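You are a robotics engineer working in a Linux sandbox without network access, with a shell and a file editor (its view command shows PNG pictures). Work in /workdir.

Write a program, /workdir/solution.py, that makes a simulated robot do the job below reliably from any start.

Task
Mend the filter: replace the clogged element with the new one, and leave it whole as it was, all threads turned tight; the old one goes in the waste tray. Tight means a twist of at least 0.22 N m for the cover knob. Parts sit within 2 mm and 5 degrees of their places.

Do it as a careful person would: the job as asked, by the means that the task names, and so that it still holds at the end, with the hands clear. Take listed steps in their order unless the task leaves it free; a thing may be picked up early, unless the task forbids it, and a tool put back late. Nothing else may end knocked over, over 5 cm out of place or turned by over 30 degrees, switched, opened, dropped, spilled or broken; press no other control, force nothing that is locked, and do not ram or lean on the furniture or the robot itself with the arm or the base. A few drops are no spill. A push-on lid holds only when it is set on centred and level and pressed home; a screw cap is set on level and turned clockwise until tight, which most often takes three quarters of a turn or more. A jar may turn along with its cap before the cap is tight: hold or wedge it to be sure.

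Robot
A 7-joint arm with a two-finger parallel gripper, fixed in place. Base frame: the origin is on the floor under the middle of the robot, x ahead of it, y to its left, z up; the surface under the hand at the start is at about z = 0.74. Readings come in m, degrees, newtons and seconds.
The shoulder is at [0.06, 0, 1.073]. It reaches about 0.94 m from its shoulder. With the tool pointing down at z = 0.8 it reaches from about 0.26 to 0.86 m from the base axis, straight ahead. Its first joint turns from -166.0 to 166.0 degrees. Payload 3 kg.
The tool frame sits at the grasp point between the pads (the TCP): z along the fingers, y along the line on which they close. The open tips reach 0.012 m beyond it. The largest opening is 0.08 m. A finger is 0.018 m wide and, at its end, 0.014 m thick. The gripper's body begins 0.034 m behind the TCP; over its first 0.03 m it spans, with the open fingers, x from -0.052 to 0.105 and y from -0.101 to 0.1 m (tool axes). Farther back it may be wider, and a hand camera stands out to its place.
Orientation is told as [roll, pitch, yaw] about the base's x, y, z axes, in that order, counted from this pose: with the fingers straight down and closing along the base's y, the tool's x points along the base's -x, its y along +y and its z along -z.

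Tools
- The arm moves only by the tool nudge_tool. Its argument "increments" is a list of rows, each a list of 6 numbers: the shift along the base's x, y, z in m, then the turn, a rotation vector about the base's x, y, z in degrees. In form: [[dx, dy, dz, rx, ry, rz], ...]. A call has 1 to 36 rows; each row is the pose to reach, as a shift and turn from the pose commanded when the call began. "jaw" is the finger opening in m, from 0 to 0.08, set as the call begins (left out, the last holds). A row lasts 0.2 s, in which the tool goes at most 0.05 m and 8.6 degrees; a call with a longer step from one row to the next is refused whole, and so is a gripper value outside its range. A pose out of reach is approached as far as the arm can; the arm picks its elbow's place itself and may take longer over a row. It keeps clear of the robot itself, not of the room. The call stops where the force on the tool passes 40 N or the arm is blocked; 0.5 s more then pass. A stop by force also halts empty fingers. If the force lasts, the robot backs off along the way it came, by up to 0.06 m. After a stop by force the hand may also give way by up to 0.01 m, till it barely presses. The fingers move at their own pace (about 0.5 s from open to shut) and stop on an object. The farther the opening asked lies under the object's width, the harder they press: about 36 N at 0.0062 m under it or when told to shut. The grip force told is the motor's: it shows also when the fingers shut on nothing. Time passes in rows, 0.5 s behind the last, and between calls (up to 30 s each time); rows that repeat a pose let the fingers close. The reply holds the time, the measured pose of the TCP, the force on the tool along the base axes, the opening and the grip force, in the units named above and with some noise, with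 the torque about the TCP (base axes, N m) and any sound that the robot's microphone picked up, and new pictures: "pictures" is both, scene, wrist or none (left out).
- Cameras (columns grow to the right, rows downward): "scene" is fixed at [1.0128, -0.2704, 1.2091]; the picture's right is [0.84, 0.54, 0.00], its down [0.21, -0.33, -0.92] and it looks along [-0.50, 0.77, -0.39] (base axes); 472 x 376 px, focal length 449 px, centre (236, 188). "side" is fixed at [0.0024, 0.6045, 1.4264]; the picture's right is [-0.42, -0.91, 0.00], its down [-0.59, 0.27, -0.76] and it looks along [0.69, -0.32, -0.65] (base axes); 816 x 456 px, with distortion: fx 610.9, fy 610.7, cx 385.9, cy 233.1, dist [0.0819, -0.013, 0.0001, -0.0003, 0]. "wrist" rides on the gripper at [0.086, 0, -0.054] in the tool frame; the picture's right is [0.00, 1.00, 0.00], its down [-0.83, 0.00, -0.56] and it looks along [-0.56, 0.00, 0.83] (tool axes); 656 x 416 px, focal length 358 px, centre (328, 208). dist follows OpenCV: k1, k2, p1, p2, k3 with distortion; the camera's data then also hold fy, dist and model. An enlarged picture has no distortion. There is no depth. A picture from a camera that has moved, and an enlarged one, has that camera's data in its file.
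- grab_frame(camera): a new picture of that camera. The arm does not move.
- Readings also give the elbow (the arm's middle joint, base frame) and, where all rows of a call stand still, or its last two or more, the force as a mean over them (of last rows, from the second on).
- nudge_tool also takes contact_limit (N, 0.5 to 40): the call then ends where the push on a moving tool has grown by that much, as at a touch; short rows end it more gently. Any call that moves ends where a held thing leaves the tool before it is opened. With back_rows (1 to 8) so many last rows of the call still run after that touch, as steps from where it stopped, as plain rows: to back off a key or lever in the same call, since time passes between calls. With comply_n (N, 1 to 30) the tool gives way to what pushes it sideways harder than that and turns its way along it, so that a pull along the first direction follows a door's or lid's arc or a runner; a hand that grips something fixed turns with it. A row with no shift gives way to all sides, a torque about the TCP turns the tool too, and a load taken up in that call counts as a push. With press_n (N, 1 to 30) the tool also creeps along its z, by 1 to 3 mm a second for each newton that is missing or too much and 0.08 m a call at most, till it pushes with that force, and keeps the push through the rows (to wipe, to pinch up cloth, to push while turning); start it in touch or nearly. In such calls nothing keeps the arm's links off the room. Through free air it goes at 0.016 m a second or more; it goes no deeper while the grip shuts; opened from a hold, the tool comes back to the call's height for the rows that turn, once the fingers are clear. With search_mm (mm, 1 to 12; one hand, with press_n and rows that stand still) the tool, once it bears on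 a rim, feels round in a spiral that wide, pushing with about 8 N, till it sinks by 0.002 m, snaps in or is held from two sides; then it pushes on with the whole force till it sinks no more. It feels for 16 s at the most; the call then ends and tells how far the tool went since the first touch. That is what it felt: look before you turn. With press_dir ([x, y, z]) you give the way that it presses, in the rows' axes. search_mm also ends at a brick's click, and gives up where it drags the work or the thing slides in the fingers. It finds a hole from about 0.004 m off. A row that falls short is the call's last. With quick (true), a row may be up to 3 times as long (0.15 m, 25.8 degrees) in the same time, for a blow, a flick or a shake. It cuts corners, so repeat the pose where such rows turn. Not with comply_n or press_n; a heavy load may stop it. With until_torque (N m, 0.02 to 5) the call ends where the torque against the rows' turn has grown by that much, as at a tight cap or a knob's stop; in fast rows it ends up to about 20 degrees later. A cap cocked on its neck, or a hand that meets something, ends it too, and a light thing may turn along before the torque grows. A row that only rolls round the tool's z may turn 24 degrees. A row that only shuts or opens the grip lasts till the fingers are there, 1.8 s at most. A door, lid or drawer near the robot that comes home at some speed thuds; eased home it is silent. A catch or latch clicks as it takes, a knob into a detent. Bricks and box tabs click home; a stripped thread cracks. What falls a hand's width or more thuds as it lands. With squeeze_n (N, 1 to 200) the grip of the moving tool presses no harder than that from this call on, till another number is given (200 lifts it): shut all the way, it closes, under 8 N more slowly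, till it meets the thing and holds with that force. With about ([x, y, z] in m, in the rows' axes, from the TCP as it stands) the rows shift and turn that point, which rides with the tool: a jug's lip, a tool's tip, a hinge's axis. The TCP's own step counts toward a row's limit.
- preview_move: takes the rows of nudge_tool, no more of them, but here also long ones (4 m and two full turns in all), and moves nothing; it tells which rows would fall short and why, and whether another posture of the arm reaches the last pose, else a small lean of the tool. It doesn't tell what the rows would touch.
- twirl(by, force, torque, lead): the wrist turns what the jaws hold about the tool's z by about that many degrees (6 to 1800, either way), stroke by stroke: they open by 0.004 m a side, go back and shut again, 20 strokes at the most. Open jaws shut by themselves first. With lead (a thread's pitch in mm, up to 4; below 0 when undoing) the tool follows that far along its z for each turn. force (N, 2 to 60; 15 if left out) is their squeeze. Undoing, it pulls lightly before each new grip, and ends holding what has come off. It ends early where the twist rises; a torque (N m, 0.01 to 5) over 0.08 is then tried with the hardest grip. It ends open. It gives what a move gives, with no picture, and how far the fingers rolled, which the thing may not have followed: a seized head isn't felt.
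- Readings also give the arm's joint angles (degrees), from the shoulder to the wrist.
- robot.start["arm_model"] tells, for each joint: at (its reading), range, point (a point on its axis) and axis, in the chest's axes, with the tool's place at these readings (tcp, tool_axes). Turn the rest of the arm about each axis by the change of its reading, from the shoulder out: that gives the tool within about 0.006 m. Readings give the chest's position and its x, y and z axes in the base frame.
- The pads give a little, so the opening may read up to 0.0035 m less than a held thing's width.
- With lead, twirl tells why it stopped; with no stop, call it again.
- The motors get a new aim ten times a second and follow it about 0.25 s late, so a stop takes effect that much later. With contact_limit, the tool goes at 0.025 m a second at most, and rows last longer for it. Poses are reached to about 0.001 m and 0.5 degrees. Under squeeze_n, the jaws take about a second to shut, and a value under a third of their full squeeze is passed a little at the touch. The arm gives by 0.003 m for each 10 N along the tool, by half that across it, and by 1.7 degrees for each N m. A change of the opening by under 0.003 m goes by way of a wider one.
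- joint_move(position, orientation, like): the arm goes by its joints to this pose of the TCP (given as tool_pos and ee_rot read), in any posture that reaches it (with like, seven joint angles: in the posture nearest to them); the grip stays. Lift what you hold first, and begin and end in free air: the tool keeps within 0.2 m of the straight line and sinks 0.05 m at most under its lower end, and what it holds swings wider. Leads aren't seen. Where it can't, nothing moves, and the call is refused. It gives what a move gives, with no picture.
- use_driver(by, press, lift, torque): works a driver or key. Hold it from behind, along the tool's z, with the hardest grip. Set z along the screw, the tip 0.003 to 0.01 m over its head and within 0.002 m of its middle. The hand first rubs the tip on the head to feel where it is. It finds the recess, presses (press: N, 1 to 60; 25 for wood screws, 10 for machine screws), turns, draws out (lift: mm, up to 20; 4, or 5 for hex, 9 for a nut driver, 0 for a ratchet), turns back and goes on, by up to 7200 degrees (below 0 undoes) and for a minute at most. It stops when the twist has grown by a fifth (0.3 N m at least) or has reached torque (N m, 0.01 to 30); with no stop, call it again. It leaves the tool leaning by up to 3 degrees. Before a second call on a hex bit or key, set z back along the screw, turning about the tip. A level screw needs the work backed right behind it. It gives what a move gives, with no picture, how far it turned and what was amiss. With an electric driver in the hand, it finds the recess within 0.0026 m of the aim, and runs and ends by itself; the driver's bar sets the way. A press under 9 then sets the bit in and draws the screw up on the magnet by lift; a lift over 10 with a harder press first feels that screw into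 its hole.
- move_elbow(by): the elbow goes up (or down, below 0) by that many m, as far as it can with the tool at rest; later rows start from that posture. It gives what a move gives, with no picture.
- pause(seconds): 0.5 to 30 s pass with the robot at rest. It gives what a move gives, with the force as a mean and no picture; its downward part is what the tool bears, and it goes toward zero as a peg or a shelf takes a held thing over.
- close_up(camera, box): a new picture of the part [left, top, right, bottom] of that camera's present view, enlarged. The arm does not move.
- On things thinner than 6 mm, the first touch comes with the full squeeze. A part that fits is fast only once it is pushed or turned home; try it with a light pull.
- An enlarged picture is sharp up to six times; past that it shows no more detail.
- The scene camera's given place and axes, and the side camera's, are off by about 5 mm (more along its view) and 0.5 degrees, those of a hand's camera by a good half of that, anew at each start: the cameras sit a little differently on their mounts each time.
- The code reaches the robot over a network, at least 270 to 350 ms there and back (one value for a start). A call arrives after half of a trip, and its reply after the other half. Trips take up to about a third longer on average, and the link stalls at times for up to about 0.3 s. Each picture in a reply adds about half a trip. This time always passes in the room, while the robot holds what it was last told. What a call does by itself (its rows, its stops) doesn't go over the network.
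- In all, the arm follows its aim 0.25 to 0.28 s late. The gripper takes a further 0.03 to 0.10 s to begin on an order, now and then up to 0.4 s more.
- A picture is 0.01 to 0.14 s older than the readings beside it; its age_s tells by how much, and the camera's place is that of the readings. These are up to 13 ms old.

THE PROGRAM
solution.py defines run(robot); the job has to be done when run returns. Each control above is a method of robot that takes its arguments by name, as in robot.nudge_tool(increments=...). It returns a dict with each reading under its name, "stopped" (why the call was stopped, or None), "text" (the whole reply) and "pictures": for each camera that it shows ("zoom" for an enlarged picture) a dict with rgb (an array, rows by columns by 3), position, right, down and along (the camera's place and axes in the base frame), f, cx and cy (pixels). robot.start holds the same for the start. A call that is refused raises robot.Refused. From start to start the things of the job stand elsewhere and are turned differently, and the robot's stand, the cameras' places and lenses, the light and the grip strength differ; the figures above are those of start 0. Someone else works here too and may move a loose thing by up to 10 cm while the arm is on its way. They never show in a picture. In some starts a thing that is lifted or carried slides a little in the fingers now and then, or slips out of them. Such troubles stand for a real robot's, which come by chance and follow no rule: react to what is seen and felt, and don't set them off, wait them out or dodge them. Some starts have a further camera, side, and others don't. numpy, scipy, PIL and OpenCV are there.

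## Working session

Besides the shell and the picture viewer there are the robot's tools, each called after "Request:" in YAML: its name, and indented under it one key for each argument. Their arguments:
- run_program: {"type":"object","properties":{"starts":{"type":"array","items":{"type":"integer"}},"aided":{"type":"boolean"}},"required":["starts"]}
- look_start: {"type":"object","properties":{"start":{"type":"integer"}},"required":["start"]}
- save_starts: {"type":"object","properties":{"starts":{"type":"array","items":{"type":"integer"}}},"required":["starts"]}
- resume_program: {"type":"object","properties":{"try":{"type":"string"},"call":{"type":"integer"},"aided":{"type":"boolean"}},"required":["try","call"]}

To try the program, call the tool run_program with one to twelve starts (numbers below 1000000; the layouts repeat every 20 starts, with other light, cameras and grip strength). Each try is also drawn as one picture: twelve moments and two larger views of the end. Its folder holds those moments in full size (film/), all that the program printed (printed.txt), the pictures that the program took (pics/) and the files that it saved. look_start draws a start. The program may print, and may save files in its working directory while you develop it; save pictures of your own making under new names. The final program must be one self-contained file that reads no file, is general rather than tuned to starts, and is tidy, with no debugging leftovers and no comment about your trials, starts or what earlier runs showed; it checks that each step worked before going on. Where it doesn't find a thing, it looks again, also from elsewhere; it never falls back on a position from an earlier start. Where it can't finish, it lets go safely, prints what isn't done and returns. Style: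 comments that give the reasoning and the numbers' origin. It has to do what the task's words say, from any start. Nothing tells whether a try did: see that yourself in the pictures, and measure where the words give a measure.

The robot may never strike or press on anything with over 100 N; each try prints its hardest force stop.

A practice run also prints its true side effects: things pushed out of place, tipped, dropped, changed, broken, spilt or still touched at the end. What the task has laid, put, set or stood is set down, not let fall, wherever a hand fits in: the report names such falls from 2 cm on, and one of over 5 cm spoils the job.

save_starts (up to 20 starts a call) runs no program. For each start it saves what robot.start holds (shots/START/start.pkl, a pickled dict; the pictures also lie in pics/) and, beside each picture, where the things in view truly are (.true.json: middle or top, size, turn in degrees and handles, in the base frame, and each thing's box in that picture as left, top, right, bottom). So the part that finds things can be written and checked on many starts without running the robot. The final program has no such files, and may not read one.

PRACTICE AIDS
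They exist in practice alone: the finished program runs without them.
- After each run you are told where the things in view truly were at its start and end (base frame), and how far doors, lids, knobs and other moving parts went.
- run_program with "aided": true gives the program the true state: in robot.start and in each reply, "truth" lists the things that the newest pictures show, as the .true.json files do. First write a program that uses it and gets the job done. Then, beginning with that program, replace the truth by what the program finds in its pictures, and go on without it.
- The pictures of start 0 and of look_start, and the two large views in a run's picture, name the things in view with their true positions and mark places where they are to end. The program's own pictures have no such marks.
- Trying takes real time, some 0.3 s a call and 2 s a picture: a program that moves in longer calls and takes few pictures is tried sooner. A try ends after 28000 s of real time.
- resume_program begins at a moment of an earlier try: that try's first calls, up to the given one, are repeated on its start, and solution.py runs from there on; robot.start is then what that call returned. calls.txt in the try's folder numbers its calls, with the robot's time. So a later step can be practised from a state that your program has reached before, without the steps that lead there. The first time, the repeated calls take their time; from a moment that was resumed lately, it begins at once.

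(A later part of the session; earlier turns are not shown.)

Request:
run_program:
  starts: [17,15,4,0,13,1,2,5,8,12,9,6]
  aided: true

```text
start 17: the program ran to its end; ended at 726 s after 286 calls; force stops 0; side effects: none; picture: runs/015_start17/film.png
truly, at the start (base frame, m): new element middle [0.536, 0.654, 0.763], turned 8.0 degrees; filter cover middle [0.488, 0.488, 0.794], turned -45.0 degrees; cover knob middle [0.488, 0.488, 0.833], turned -45.0 degrees; waste tray inside top [0.715, 0.337, 0.744], turned -69.0 degrees
truly, at the end (base frame, m): new element middle [0.488, 0.488, 0.777], turned 8.0 degrees; filter cover middle [0.488, 0.488, 0.794], turned -36.0 degrees; cover knob middle [0.488, 0.488, 0.833], turned 116.0 degrees; clogged element middle [0.716, 0.338, 0.767], turned -64.0 degrees; waste tray inside top [0.715, 0.337, 0.744], turned -69.0 degrees; waste tray middle [0.715, 0.337, 0.755], turned -69.0 degrees; filter leaflet middle [0.8, 0.662, 0.873], turned -38.0 degrees
Done: find the filter, the new element and the tray.
Done: undo the knob.
Done: take the cover off.
Done: put the clogged element in the tray.
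Done: fit the new element.
Done: fit the cover.
Done: screw the knob on tight.
Done: see that the clogged element is still in the tray.

start 15: the program ran to its end; ended at 772 s after 247 calls; force stops 0; side effects: none; picture: runs/015_start15/film.png
truly, at the start (base frame, m): new element middle [0.472, 0.41, 0.763], turned 32.0 degrees; filter cover middle [0.594, 0.453, 0.794], turned -45.0 degrees; cover knob middle [0.594, 0.453, 0.833], turned -45.0 degrees; waste tray inside top [0.826, 0.173, 0.744], turned -51.0 degrees
truly, at the end (base frame, m): new element middle [0.594, 0.453, 0.777], turned 32.0 degrees; filter cover middle [0.594, 0.453, 0.794], turned -147.0 degrees; cover knob middle [0.594, 0.453, 0.833], turned 107.0 degrees; clogged element middle [0.803, 0.169, 0.767], turned -78.0 degrees; waste tray inside top [0.826, 0.173, 0.744], turned -51.0 degrees; waste tray middle [0.826, 0.173, 0.755], turned -51.0 degrees
Done: find the filter, the new element and the tray.
Done: undo the knob.
The cover slipped out of the fingers; looking for it.
Done: take the cover off.
Done: put the clogged element in the tray.
Done: fit the new element.
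The cover slipped out of the fingers; looking for it.
Done: fit the cover.
Done: screw the knob on tight.
Done: see that the clogged element is still in the tray.

start 4: the program ran to its end; ended at 873 s after 318 calls; force stops 0; side effects: none; picture: runs/015_start4/film.png
truly, at the start (base frame, m): new element middle [0.686, 0.411, 0.763], turned -90.0 degrees; filter cover middle [0.594, 0.311, 0.794], turned -45.0 degrees; cover knob middle [0.594, 0.311, 0.833], turned -45.0 degrees; waste tray inside top [0.866, 0.067, 0.744], turned -52.0 degrees
truly, at the end (base frame, m): new element middle [0.594, 0.311, 0.777], turned -90.0 degrees; filter cover middle [0.594, 0.312, 0.794], turned 68.0 degrees; cover knob middle [0.594, 0.311, 0.833], turned 103.0 degrees; clogged element middle [0.843, 0.065, 0.767], turned -78.0 degrees; waste tray inside top [0.866, 0.067, 0.744], turned -52.0 degrees; waste tray middle [0.866, 0.067, 0.755], turned -52.0 degrees; filter leaflet middle [0.889, 0.464, 0.873], turned -35.0 degrees
Done: find the filter, the new element and the tray.
Done: undo the knob.
The cover slipped out of the fingers; looking for it.
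Done: take the cover off.
Done: put the clogged element in the tray.
Done: fit the new element.
The cover slipped out of the fingers; looking for it.
Done: fit the cover.
Done: screw the knob on tight.
Done: see that the clogged element is still in the tray.

start 0: the program ran to its end; ended at 711 s after 230 calls; force stops 0; side effects: none; picture: runs/015_start0/film.png
truly, at the start (base frame, m): new element middle [0.515, 0.569, 0.763], turned -135.0 degrees; filter cover middle [0.559, 0.417, 0.794], turned -45.0 degrees; cover knob middle [0.559, 0.417, 0.833], turned -45.0 degrees; waste tray inside top [0.696, 0.263, 0.744], turned -63.0 degrees
truly, at the end (base frame, m): new element middle [0.559, 0.417, 0.777], turned -135.0 degrees; filter cover middle [0.558, 0.417, 0.794], turned -45.0 degrees; cover knob middle [0.559, 0.417, 0.833], turned -152.0 degrees; clogged element middle [0.698, 0.265, 0.767], turned -69.0 degrees; waste tray inside top [0.696, 0.264, 0.744], turned -63.0 degrees; waste tray middle [0.696, 0.264, 0.755], turned -63.0 degrees; filter leaflet middle [0.854, 0.537, 0.873], turned -43.0 degrees
Done: find the filter, the new element and the tray.
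The knob slipped out of the fingers; looking for it.
Done: undo the knob.
Done: take the cover off.
Done: put the clogged element in the tray.
Done: fit the new element.
Done: fit the cover.
Done: screw the knob on tight.
Done: see that the clogged element is still in the tray.

start 13: the program ran to its end; ended at 760 s after 213 calls; force stops 0; side effects: none; picture: runs/015_start13/film.png
truly, at the start (base frame, m): new element middle [0.041, 0.622, 0.763], turned -176.0 degrees; filter cover middle [0.2, 0.59, 0.794], turned 0.0 degrees; cover knob middle [0.2, 0.59, 0.833], turned 0.0 degrees; waste tray inside top [0.505, 0.595, 0.744], turned 32.0 degrees
truly, at the end (base frame, m): new element middle [0.2, 0.59, 0.777], turned -176.0 degrees; filter cover middle [0.2, 0.59, 0.794], turned 0.0 degrees; cover knob middle [0.2, 0.59, 0.833], turned -44.0 degrees; clogged element middle [0.506, 0.597, 0.767], turned -40.0 degrees; waste tray inside top [0.505, 0.595, 0.744], turned 32.0 degrees; waste tray middle [0.505, 0.595, 0.755], turned 32.0 degrees
Done: find the filter, the new element and the tray.
Done: undo the knob.
Done: take the cover off.
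Done: put the clogged element in the tray.
Done: fit the new element.
Done: fit the cover.
Done: screw the knob on tight.
Done: see that the clogged element is still in the tray.

start 1: the program ran to its end; ended at 301 s after 68 calls; force stops 0; side effects: filter knob on the floor; picture: runs/015_start1/film.png
truly, at the start (base frame, m): new element middle [0.473, 0.144, 0.763], turned -168.0 degrees; filter cover middle [0.59, -0.05, 0.794], turned -90.0 degrees; cover knob middle [0.59, -0.05, 0.833], turned -90.0 degrees; waste tray inside top [0.578, -0.281, 0.744], turned -87.0 degrees; filter leaflet middle [0.841, 0.063, 0.873], turned -99.0 degrees
truly, at the end (base frame, m): new element middle [0.473, 0.144, 0.763], turned -168.0 degrees; filter cover middle [0.59, -0.05, 0.794], turned -90.0 degrees; cover knob middle [0.293, -0.657, 0.016], turned -14.0 degrees; waste tray inside top [0.578, -0.281, 0.744], turned -87.0 degrees; waste tray middle [0.578, -0.281, 0.755], turned -87.0 degrees
Done: find the filter, the new element and the tray.
The knob slipped out of the fingers; looking for it.
Stopped, as the knob wasn't found. Not done: undo the knob; take the cover off; put the clogged element in the tray; fit the new element; fit the cover; screw the knob on tight; see that the clogged element is still in the tray.

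start 2: the program ran to its end; ended at 727 s after 214 calls; force stops 0; side effects: none; picture: runs/015_start2/film.png
truly, at the start (base frame, m): new element middle [0.166, 0.555, 0.763], turned 87.0 degrees; filter cover middle [0.488, 0.417, 0.794], turned -45.0 degrees; cover knob middle [0.488, 0.417, 0.833], turned -45.0 degrees; waste tray inside top [0.661, 0.2, 0.744], turned -61.0 degrees
truly, at the end (base frame, m): new element middle [0.488, 0.417, 0.777], turned 88.0 degrees; filter cover middle [0.488, 0.417, 0.794], turned -45.0 degrees; cover knob middle [0.488, 0.417, 0.833], turned 104.0 degrees; clogged element middle [0.661, 0.201, 0.767], turned -73.0 degrees; waste tray inside top [0.661, 0.2, 0.744], turned -61.0 degrees; waste tray middle [0.661, 0.2, 0.755], turned -61.0 degrees
Done: find the filter, the new element and the tray.
Done: undo the knob.
Done: take the cover off.
Done: put the clogged element in the tray.
Done: fit the new element.
Done: fit the cover.
Done: screw the knob on tight.
Done: see that the clogged element is still in the tray.

start 5: the program ran to its end; ended at 820 s after 218 calls; force stops 0; side effects: none; picture: runs/015_start5/film.png
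truly, at the start (base frame, m): new element middle [0.484, 0.207, 0.763], turned 63.0 degrees; filter cover middle [0.59, -0.15, 0.794], turned -90.0 degrees; cover knob middle [0.59, -0.15, 0.833], turned -90.0 degrees; waste tray inside top [0.521, -0.424, 0.744], turned -90.0 degrees
truly, at the end (base frame, m): new element middle [0.59, -0.15, 0.777], turned 63.0 degrees; filter cover middle [0.59, -0.15, 0.794], turned -90.0 degrees; cover knob middle [0.59, -0.15, 0.833], turned -13.0 degrees; clogged element middle [0.523, -0.424, 0.767], turned -129.0 degrees; waste tray inside top [0.521, -0.424, 0.744], turned -90.0 degrees; waste tray middle [0.521, -0.424, 0.755], turned -90.0 degrees
Done: find the filter, the new element and the tray.
Done: undo the knob.
Done: take the cover off.
Done: put the clogged element in the tray.
Done: fit the new element.
Done: fit the cover.
Done: screw the knob on tight.
Done: see that the clogged element is still in the tray.

start 8: the program ran to its end; ended at 720 s after 219 calls; force stops 0; side effects: none; picture: runs/015_start8/film.png
truly, at the start (base frame, m): new element middle [0.718, 0.352, 0.763], turned 90.0 degrees; filter cover middle [0.59, 0.0, 0.794], turned -90.0 degrees; cover knob middle [0.59, 0.0, 0.833], turned -90.0 degrees; waste tray inside top [0.547, -0.326, 0.744], turned -104.0 degrees; waste tray middle [0.547, -0.326, 0.755], turned -104.0 degrees
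truly, at the end (base frame, m): new element middle [0.59, 0.0, 0.777], turned 90.0 degrees; filter cover middle [0.59, 0.0, 0.794], turned -90.0 degrees; cover knob middle [0.59, 0.0, 0.833], turned -116.0 degrees; clogged element middle [0.549, -0.326, 0.767], turned -121.0 degrees; waste tray inside top [0.547, -0.326, 0.744], turned -104.0 degrees; waste tray middle [0.547, -0.326, 0.755], turned -104.0 degrees
Done: find the filter, the new element and the tray.
Done: undo the knob.
Done: take the cover off.
Done: put the clogged element in the tray.
Done: fit the new element.
Done: fit the cover.
Done: screw the knob on tight.
Done: see that the clogged element is still in the tray.

start 12: the program ran to its end; ended at 715 s after 225 calls; force stops 0; side effects: none; picture: runs/015_start12/film.png
truly, at the start (base frame, m): new element middle [0.598, 0.194, 0.763], turned -99.0 degrees; filter cover middle [0.59, -0.05, 0.794], turned -90.0 degrees; cover knob middle [0.59, -0.05, 0.833], turned -90.0 degrees; waste tray inside top [0.751, -0.347, 0.744], turned -112.0 degrees
truly, at the end (base frame, m): new element middle [0.59, -0.05, 0.777], turned -99.0 degrees; filter cover middle [0.59, -0.05, 0.794], turned -90.0 degrees; cover knob middle [0.59, -0.05, 0.833], turned -116.0 degrees; clogged element middle [0.73, -0.336, 0.767], turned -115.0 degrees; waste tray inside top [0.751, -0.347, 0.744], turned -112.0 degrees; waste tray middle [0.751, -0.347, 0.755], turned -112.0 degrees; filter leaflet middle [0.876, -0.015, 0.873], turned -84.0 degrees
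Done: find the filter, the new element and the tray.
Done: undo the knob.
Done: take the cover off.
Done: put the clogged element in the tray.
Done: fit the new element.
Done: fit the cover.
Done: screw the knob on tight.
Done: see that the clogged element is still in the tray.

start 9: the program ran to its end; ended at 690 s after 220 calls; force stops 0; side effects: none; picture: runs/015_start9/film.png
truly, at the start (base frame, m): new element middle [0.589, -0.021, 0.763], turned 63.0 degrees; filter cover middle [0.59, -0.2, 0.794], turned -90.0 degrees; cover knob middle [0.59, -0.2, 0.833], turned -90.0 degrees; waste tray inside top [0.62, -0.444, 0.744], turned -102.0 degrees; waste tray middle [0.62, -0.444, 0.755], turned -102.0 degrees
truly, at the end (base frame, m): new element middle [0.59, -0.2, 0.777], turned 63.0 degrees; filter cover middle [0.59, -0.2, 0.794], turned -90.0 degrees; cover knob middle [0.59, -0.2, 0.833], turned 66.0 degrees; clogged element middle [0.621, -0.444, 0.767], turned -125.0 degrees; waste tray inside top [0.62, -0.444, 0.744], turned -102.0 degrees; waste tray middle [0.62, -0.444, 0.755], turned -102.0 degrees; filter leaflet middle [0.869, -0.132, 0.873], turned -108.0 degrees
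Done: find the filter, the new element and the tray.
Done: undo the knob.
Done: take the cover off.
Done: put the clogged element in the tray.
Done: fit the new element.
Done: fit the cover.
Done: screw the knob on tight.
Done: see that the clogged element is still in the tray.

start 6: the program ran to its end; ended at 1118 s after 354 calls; force stops 0; side effects: none; picture: runs/015_start6/film.png
truly, at the start (base frame, m): new element middle [0.706, 0.005, 0.763], turned 54.0 degrees; filter cover middle [0.59, -0.15, 0.794], turned -90.0 degrees; cover knob middle [0.59, -0.15, 0.833], turned -90.0 degrees; waste tray inside top [0.544, -0.357, 0.744], turned -64.0 degrees; waste tray middle [0.544, -0.357, 0.755], turned -64.0 degrees
truly, at the end (base frame, m): new element middle [0.59, -0.15, 0.777], turned 54.0 degrees; filter cover middle [0.59, -0.15, 0.794], turned 117.0 degrees; cover knob middle [0.59, -0.15, 0.833], turned -121.0 degrees; clogged element middle [0.545, -0.357, 0.767], turned -123.0 degrees; waste tray inside top [0.544, -0.357, 0.744], turned -64.0 degrees; waste tray middle [0.544, -0.357, 0.755], turned -64.0 degrees; filter leaflet middle [0.859, -0.206, 0.873], turned -88.0 degrees
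Done: find the filter, the new element and the tray.
Done: undo the knob.
Done: take the cover off.
Done: put the clogged element in the tray.
Done: fit the new element.
The cover slipped out of the fingers; looking for it.
The cover slipped out of the fingers; looking for it.
Done: fit the cover.
Done: screw the knob on tight.
Done: see that the clogged element is still in the tray.
```

```bash
cd /workdir && mkdir -p keep && cat src/*.py > keep/v1.py; sed -n '/> unscrew/,$p' runs/015_start1/log.txt | cut -c1-210 | sed 's/np.float64//g' | head -50; echo; for s in 15 4 0 6; do echo == $s; grep -B3 -A12 "left the tool" runs/015_start$s/log.txt | grep -E "left the|< search|< confirm|> search|> set_down|> lower|< grasp|< guesses" | cut -c1-200 | sed 's/np.float64//g'; done
```

```text
> unscrew #32 wall 90
   #33 twirl 0 {'by': -1800, 'force': 30, 'lead': -1.25} 124.3 [589.7, -50.1, 846.1] [0.8, -0.1, -129.4] F [1.0, -0.4, 0.3] w 0.0544  ['fingers rolled: -950.0'] [-62, 34, 55, 128, -46, 40, -204]
   #34 twirl 0 {'by': -1800, 'force': 30, 'lead': -1.25} 198.7 [590.0, -50.3, 850.6] [-0.2, 0.3, -138.1] F [0.1, -0.6, -1.3] w 0.0543  ['fingers rolled: -890.0'] [-53, 27, 45, 129, -33, 36, -205]
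   #35 twirl 0 {'by': -1800, 'force': 30, 'lead': -1.25} 229.8 [589.5, -49.7, 856.5] [0.0, 0.1, -138.1] F [0.5, 0.4, -0.2] w 0.035 it has come off its thread and is still held ['fingers rolled: -360.0'] [-55, 2
   #36 nudge 5 {'jaw': 0, 'squeeze_n': 30} 231.7 [589.6, -49.8, 856.5] [0.0, 0.1, -138.1] F [0.1, -0.4, -0.6] w 0.035   
< unscrew True
   #37 nudge 1 {'contact_limit': 12} 233.2 [589.9, -50.0, 871.3] [0.0, 0.1, -138.1] F [-0.1, 0.1, -0.1] w 0.035   
  near 17 knob [590.1, -49.0, 860.9] tilt 0.4@-140 q 0.81 moved [0.2, 1.0, -3.4] err [0.1, 1.0, 0.9] tilt 0
> set_down [449.9, -49.8, 740.2] 0.1 0.0 #39 wall 367
   #40 nudge 1  235.9 [589.3, -50.6, 879.7] [0.0, 0.1, -138.1] F [0.5, -0.1, -0.2] w 0.035   
   #41 nudge 19  240.6 [518.3, -49.8, 881.4] [-0.2, 0.0, 108.3] F [0.4, -0.2, -1.0] w 0.035   
   #42 nudge 18  243.3 [489.5, -48.9, 880.1] [-0.2, -0.2, 61.8] F [0.2, 0.2, 0.5] w 0.0 stopped in row 9: the held thing left the tool; the commande ['heard: thud'] 
   #43 nudge 3 {'jaw': (0.056400000000000006)} 244.9 [489.4, -48.7, 880.0] [-0.1, -0.2, 61.8] F [0.1, -0.6, -0.7] w 0.0558  ['heard: thud, thud'] 
> search knob [489.7, -49.9, 869.7] #43 wall 379
   #44 nudge 3  246.5 [491.2, -49.2, 916.0] [0.2, -0.2, 61.8] F [-0.3, 0.1, -0.3] w 0.0558   
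   #45 nudge 12  249.7 [423.6, -49.5, 967.3] [0.1, 0.1, -0.1] F [-0.5, -0.7, -0.4] w 0.0558   
   #46 move_ 0 {'by': 0.3} 251.4 [423.2, -48.9, 967.5] [0.0, 0.1, 0.0] F [-0.2, 0.6, -0.5] w 0.0558  ['out of reach, approached as far as the arm can: row 1'] [-23, -24, 16, 159, 9, 44, -15]
> guesses knob  0.7  #47 wall 385
< guesses []
> guesses knob  0.8  #47 wall 385
< guesses []
   #48 nudge 8  255.2 [424.1, 172.1, 967.9] [-0.1, 0.1, -0.1] F [-0.3, 0.4, 0.8] w 0.0558   
   #49 move_ 0 {'by': 0.3} 256.7 [425.2, 172.1, 967.8] [0.0, 0.0, 0.0] F [-0.7, -0.4, 0.2] w 0.0558  ['out of reach, approached as far as the arm can: row 1'] [5, -17, 21, 153, 9, 43, 19]
> guesses knob  0.7  #50 wall 390
< guesses []
> guesses knob  0.8  #50 wall 391
< guesses []
   #51 nudge 15  262.3 [425.6, -270.8, 967.2] [0.3, 0.1, 0.0] F [0.0, -0.2, 0.1] w 0.0558   
   #52 move_ 0 {'by': 0.3} 263.5 [425.6, -270.8, 967.2] [0.1, 0.0, 0.0] F [-0.5, 0.2, 0.2] w 0.0558  ['out of reach, approached as far as the arm can: row 1'] [-20, -7, -17, 144, -3, 44, -34]
> guesses knob  0.7  #53 wall 396
< guesses []
> guesses knob  0.8  #53 wall 396
< guesses []
   #54 nudge 8  268.1 [322.8, -66.9, 966.6] [0.0, 0.0, -0.1] F [-0.1, 0.3, -0.1] w 0.0558   
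   #55 move_ 0 {'by': 0.3} 269.3 [323.0, -67.0, 966.9] [0.1, 0.1, 0.0] F [0.2, -0.1, 0.2] w 0.0558  ['out of reach, approached as far as the arm can: row 1'] [4, -48, -23, 174, -21, 53, 1]
> guesses knob  0.7  #56 wall 401
< guesses []
> guesses knob  0.8  #56 wall 401
< guesses []
   #57 nudge 13  273.7 [467.5, -111.9, 968.2] [0.4, 0.2, 70.0] F [0.9, 0.2, -0.5] w 0.0558   
   #58 move_ 0 {'by': 0.3} 275.1 [467.5, -111.7, 968.3] [0.3, 0.2, 70.0] F [-0.5, 0.2, 0.2] w 0.0558  ['out of reach, approached as far as the arm can: row 1'] [20, -15, -36, 149, -13, 44, -76]
> guesses knob  0.7  #59 wall 406
< guesses []
> guesses knob  0.8  #59 wall 407
< guesses []
   #60 nudge 24  282.4 [467.5, 11.1, 968.0] [0.2, 0.1, -70.1] F [0.1, -0.1, -0.1] w 0.0558   
> guesses knob  0.7  #61 wall 412
< guesses []
> guesses knob  0.8  #61 wall 412
< guesses []

== 15
< grasp True
   #64 nudge 6 {'contact_limit': 12} 287.4 [593.7, 453.6, 854.9] [-0.2, -0.3, 45.2] F [-1.4, -0.4, 0.4] w 0.0 stopped in row 5: the held thing left the tool; the commande  
> search cover [593.3, 453.7, 845.9] #65 wall 441
< guesses ['[594.8, 453.8, 793.1] tilt 0.3@160', '[594.9, 453.8, 778.4] tilt 178.4@33', '[594.9, 453.9, 787.9] tilt 5.4@46']
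> lower_onto_stud cover #164 wall 648
   #165 nudge 7  469.4 [445.2, 530.3, 889.8] [0.0, 0.2, 45.6] F [-0.1, 0.8, 0.3] w 0.0 stopped in row 7: the held thing left the tool; the commande  
> search cover [445.4, 531.0, 879.8] #166 wall 653
< guesses ['[432.0, 526.6, 761.8] tilt 0.6@-149', '[428.3, 519.4, 763.8] tilt 177.4@-45']
< confirm [431.3, 525.5, 763.7] tilt 1.3@-157
== 4
< grasp True
   #62 nudge 6 {'contact_limit': 12} 277.8 [592.3, 309.9, 856.4] [0.0, -0.2, 45.1] F [-0.2, 0.0, 0.0] w 0.0001 stopped in row 5: the held thing left the tool; the commande  
> search cover [593.1, 310.3, 846.8] #63 wall 410
< guesses ['[593.8, 311.1, 792.9] tilt 0.3@-119', '[593.8, 311.1, 792.9] tilt 0.3@-119', '[594.4, 311.7, 776.3] tilt 179.1@52']
> lower_onto_stud cover #162 wall 610
   #163 nudge 7  450.9 [598.8, 149.0, 887.0] [-0.1, -0.2, 45.1] F [0.4, 0.5, -0.3] w 0.0 stopped in row 7: the held thing left the tool; the commande  
> search cover [599.2, 149.0, 877.9] #164 wall 614
< guesses ['[684.5, 61.5, 757.6] tilt 177.8@-159', '[759.4, 524.6, 726.5] tilt 4.8@-97', '[692.4, 62.8, 760.8] tilt 3.6@98']
== 0
> set_down [459.1, 317.8, 739.4] 45.1 0.0 #35 wall 372
   #37 nudge 18  237.8 [507.6, 365.1, 874.7] [0.1, -0.1, 147.0] F [0.0, -0.1, 0.9] w 0.0002 stopped in row 18: the held thing left the tool; the command ['heard: thud'] 
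> search knob [507.7, 365.4, 869.4] #38 wall 379
< guesses ['[513.6, 373.7, 757.3] tilt 0.3@-102', '[513.8, 374.0, 766.7] tilt 179.7@77', '[516.1, 376.6, 761.2] tilt 68.3@-132']
== 6
> lower_onto_stud cover #153 wall 615
   #155 nudge 6  470.0 [590.1, -151.6, 888.2] [0.1, 0.3, 0.2] F [-0.8, 0.2, 0.2] w 0.0171 stopped in row 6: the held thing left the tool; the commande ['heard: thud'] 
> search cover [590.6, -150.9, 878.0] #156 wall 625
< guesses []
< guesses []
< guesses []
> set_down [450.1, 10.2, 739.4] -90.1 55.0 #224 wall 857
   #227 nudge 17  677.2 [450.1, 2.5, 799.8] [-0.1, 0.9, -89.7] F [-0.5, -4.2, 0.6] w 0.0163 stopped in row 10: the held thing left the tool; the command  
> search cover [450.3, 1.8, 793.0] #228 wall 866
< guesses ['[833.0, -83.6, 723.5] tilt 5.0@110', '[835.3, -84.1, 721.5] tilt 10.6@148', '[436.4, 77.2, 769.1] tilt 90.6@-63']
```

View /workdir/runs/015_start1/film.png

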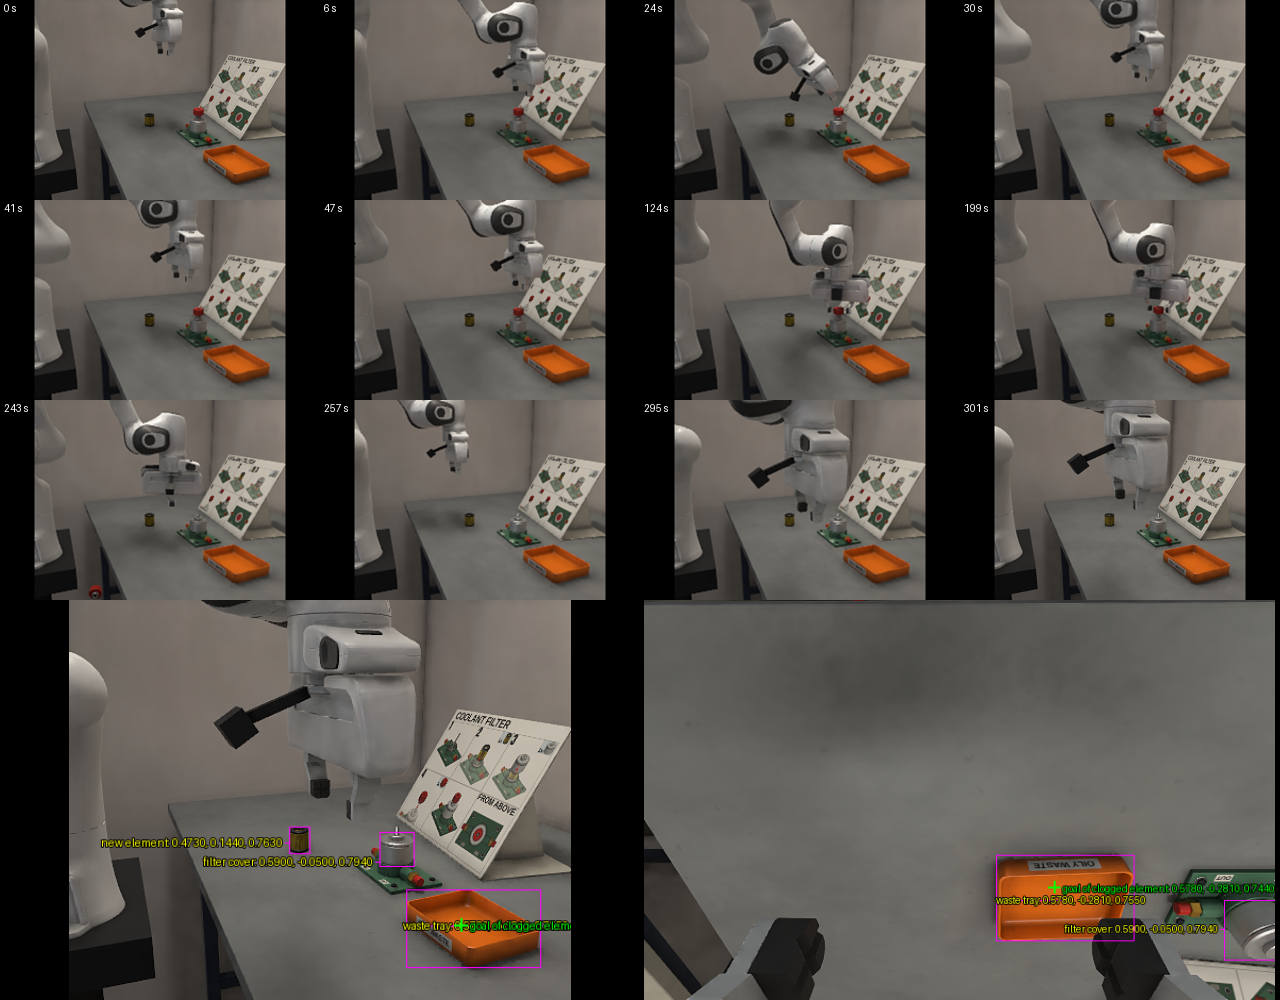

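```bash
cd /workdir; ls; wc -l src/*; cat src/a_head.py src/b_parts.py
```

```text
__pycache__
dev
keep
pics
runs
shots
solution.py
src
start0
   89 src/a_head.py
  101 src/b_parts.py
  336 src/c_vision.py
  165 src/d_hand.py
  573 src/e_job.py
 1264 total
"""Replace the clogged element of a coolant filter.

The leaflet gives the build: element over the centre stud, cover over the
element, knob screwed onto the stud.  So: undo the knob, put knob and cover
aside, stand the old element in the tray, and build up again with the new one.

All four loose parts are bodies of revolution, so one edge model finds them on
the bench, on the stud and between the fingers.  Every part is looked at again
just before the fingers shut and just before it is fitted, because it may have
been moved or may have slid.  A dropped part is searched for, and stood up
again if it lies.  Lengths are in m, forces in N, angles in degrees.
"""
import math
from collections import namedtuple
from functools import cached_property

import cv2
import numpy as np
from scipy.ndimage import map_coordinates
from scipy.optimize import least_squares
from scipy.spatial.transform import Rotation

MM = 0.001
UP = np.array([0.0, 0.0, 1.0])

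# The middle of a part and the direction from its foot to its top.
Pose = namedtuple("Pose", "mid axis")


class Dropped(Exception):
    """The part has left the fingers."""


class Stuck(Exception):
    """The job can't go on."""


def unit(v):
    return v / np.maximum(np.linalg.norm(v, axis=-1, keepdims=True), 1e-9)


def heading(yaw):
    return np.array([math.cos(math.radians(yaw)), math.sin(math.radians(yaw)), 0.0])


def bearing(v):
    return math.degrees(math.atan2(v[1], v[0]))


def wrap(angle):
    return (angle + 180) % 360 - 180


def tilt(axis):
    return math.degrees(math.acos(np.clip(axis[2], -1, 1)))


def lean(axis, yaw):
    """The angle from straight up to an axis, towards the heading yaw."""
    return math.degrees(math.atan2(axis @ heading(yaw), axis[2]))


def at_height(p, z):
    return np.array([p[0], p[1], z])


def apart(p, q):
    """Level distance between two points."""
    return math.hypot(p[0] - q[0], p[1] - q[1])


def grid(*axes):
    return np.stack(np.meshgrid(*axes, indexing="ij"), -1).reshape(-1, len(axes))


def circle(radius, z, count=24):
    a = np.linspace(0, 2 * np.pi, count, endpoint=False)
    return np.c_[radius * np.cos(a), radius * np.sin(a), z + 0 * a]


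def span(half):
    """From -half to half, in steps of 6 mm at most."""
    return np.linspace(-half, half, math.ceil(half / 0.003) + 1)


def level_axes(yaw):
    return np.array([heading(yaw), heading(yaw + 90), UP])


# ---------------------------------------------------------------- the parts
# All sizes were measured in enlarged pictures of the things.

class Part:
    """A body of revolution, given in mm as (radius, height above its foot).

    outer and bore are its profile, rings the circles that show as edges and
    walls (radius, from, to) the cylinders whose sides show as its outline.
    grip_at is the TCP's height over the foot for fitting it, and waist that
    for turning it over.  seat is the foot's height over the bench when it is
    fitted, and entry that at which it first needs to be in line.
    """

    def __init__(self, name, colour, outer, bore, rings, walls, grip_at, waist, seat, entry):
        self.name, self.colour = name, colour
        self.outer, self.bore = np.array(outer) * MM, np.array(bore) * MM
        self.rings, self.walls = np.array(rings) * MM, np.array(walls) * MM
        self.radius, self.height = self.outer.max(0)
        self.grip_at, self.waist, self.seat, self.entry = np.array([grip_at, waist, seat, entry]) * MM
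        self.reversible = outer[0][0] == outer[-1][0]

    def edges(self, out, above, spacing):
        """Edge points and their tangents, as an eye at (out, 0, above) sees
        them.  The origin is the part's middle, z its axis."""
        points = [circle(r, z, max(12, int(2 * np.pi * r / spacing))) for r, z in self.rings]
        tangents = [unit(np.cross(UP, ring)) for ring in points]
        for r, low, high in self.walls[self.walls[:, 0] < out]:
            z = np.arange(low + spacing / 2, high, spacing)
            for a in (math.acos(r / out), -math.acos(r / out)):
                points.append(np.c_[r * math.cos(a) + 0 * z, r * math.sin(a) + 0 * z, z])
                tangents.append(np.tile(UP, (len(z), 1)))
        points, tangents = np.vstack(points), np.vstack(tangents)
        # A point is hidden if its line of sight runs through the material.
        sight = unit([out, 0, above + self.height / 2] - points)
        probe = points[:, None] + sight[:, None] * np.geomspace(1.5 * MM, 0.07, 40)[:, None]
        r, z = np.hypot(probe[..., 0], probe[..., 1]), probe[..., 2]
        solid = ((r < np.interp(z, *self.outer.T[::-1], left=0, right=0) - 0.1 * MM)
                 & (r > np.interp(z, *self.bore.T[::-1]) + 0.1 * MM))
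        seen = ~solid.any(1)
        return points[seen] - UP * self.height / 2, tangents[seen]

    def surface(self, pose):
        heights = np.linspace(0, self.height, 7)
        points = np.vstack([circle(np.interp(z, *self.outer.T[::-1]), z - self.height / 2) for z in heights])
        return pose.mid + points @ facing_eye(*pose, np.zeros(3))[0]

    def extent(self, axis, way=-UP):
        """How far the part reaches from its middle in a direction."""
        c = (axis @ way)[..., None]
        r, z = self.outer.T
        return (r * np.sqrt(np.maximum(1 - c * c, 0)) + (z - self.height / 2) * c).max(-1)

    def distance(self, pose, points):
        """From the cylinder round the part to the nearest of the points."""
        along = (points - pose.mid) @ pose.axis
        across = np.linalg.norm(np.cross(points - pose.mid, pose.axis), axis=1)
        return np.maximum(across - self.radius, abs(along) - self.height / 2).min(initial=1)

    def bottom(self, pose):
        return pose.mid[2] - self.extent(pose.axis)

    def standing(self, xy, z):
        return Pose(at_height(xy, z + self.height / 2), UP)


def element(name, colour):
    return Part(name, colour,
                outer=[(18.6, 0), (20, 1.4), (20, 44.6), (18.6, 46)],
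                bore=[(11.5, 0), (10, 1.5), (10, 44.5), (11.5, 46)],
                rings=[(18.6, 0), (20, 1.4), (20, 4.5), (20, 41.5), (20, 44.6), (18.6, 46),
                       (10, 1.5), (10, 44.5)],
                walls=[(20, 1, 45)], grip_at=44, waist=23, seat=14, entry=38)


OLD, NEW = element("clogged element", "dark"), element("new element", "pleated")
COVER = Part("cover", "metal",
             outer=[(29.5, 0), (30, 0.5), (30, 38), (28, 40), (14, 40.01), (14, 47), (13, 48)],
             bore=[(27.7, 0), (27.7, 36), (4.5, 36.01), (4.5, 47), (5.5, 48)],
             rings=[(30, 0.7), (27.7, 0.3), (30, 32), (30, 35), (30, 38), (28, 40),
                    (14, 40), (14, 47), (4.5, 47)],
             walls=[(30, 0.5, 38), (14, 40, 47)], grip_at=34, waist=24, seat=30, entry=60)
KNOB = Part("knob", "red",
            outer=[(9, 0), (10, 1), (10, 10), (17, 10.01), (18.2, 11.4), (18.2, 28.6), (17, 30)],
            bore=[(5.3, 0), (4.3, 1), (4.3, 29), (5.3, 30)],
            rings=[(10, 1), (4.3, 1), (18.2, 11.4), (18.2, 28.6), (17.1, 30), (4.3, 29)],
            walls=[(10, 1, 10), (18.3, 11.4, 28.6)], grip_at=22, waist=21, seat=78, entry=94)

BENCH = 0.74            # as the task gives it; measured again from the filter
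STUD_TOP, WELL_RIM = 0.094, 0.038       # over the bench
THREAD_START = 0.087    # over the bench: where the loose knob's foot rests
THREAD_LEAD = 1.25      # mm a turn, as for any M8 thread
TRAY_FLOOR, TRAY_RIM, TRAY_HALF = 0.004, 0.03, np.array([0.075, 0.06])
LEAFLET_DEPTH, LEAFLET_HEIGHT = 0.19, 0.265

# The fixed base as the hand has to avoid it, in axes ahead, left, up: plate,
# pipes, head and stud.
BASE = np.vstack([grid(span(0.05), span(0.068), [0.008]), grid(span(0.012), span(0.09), [0.035]),
                  circle(0.035, 0.03, 40), circle(0.027, WELL_RIM, 30)])
STUD = grid([0], [0], np.linspace(0.04, STUD_TOP, 10))
```

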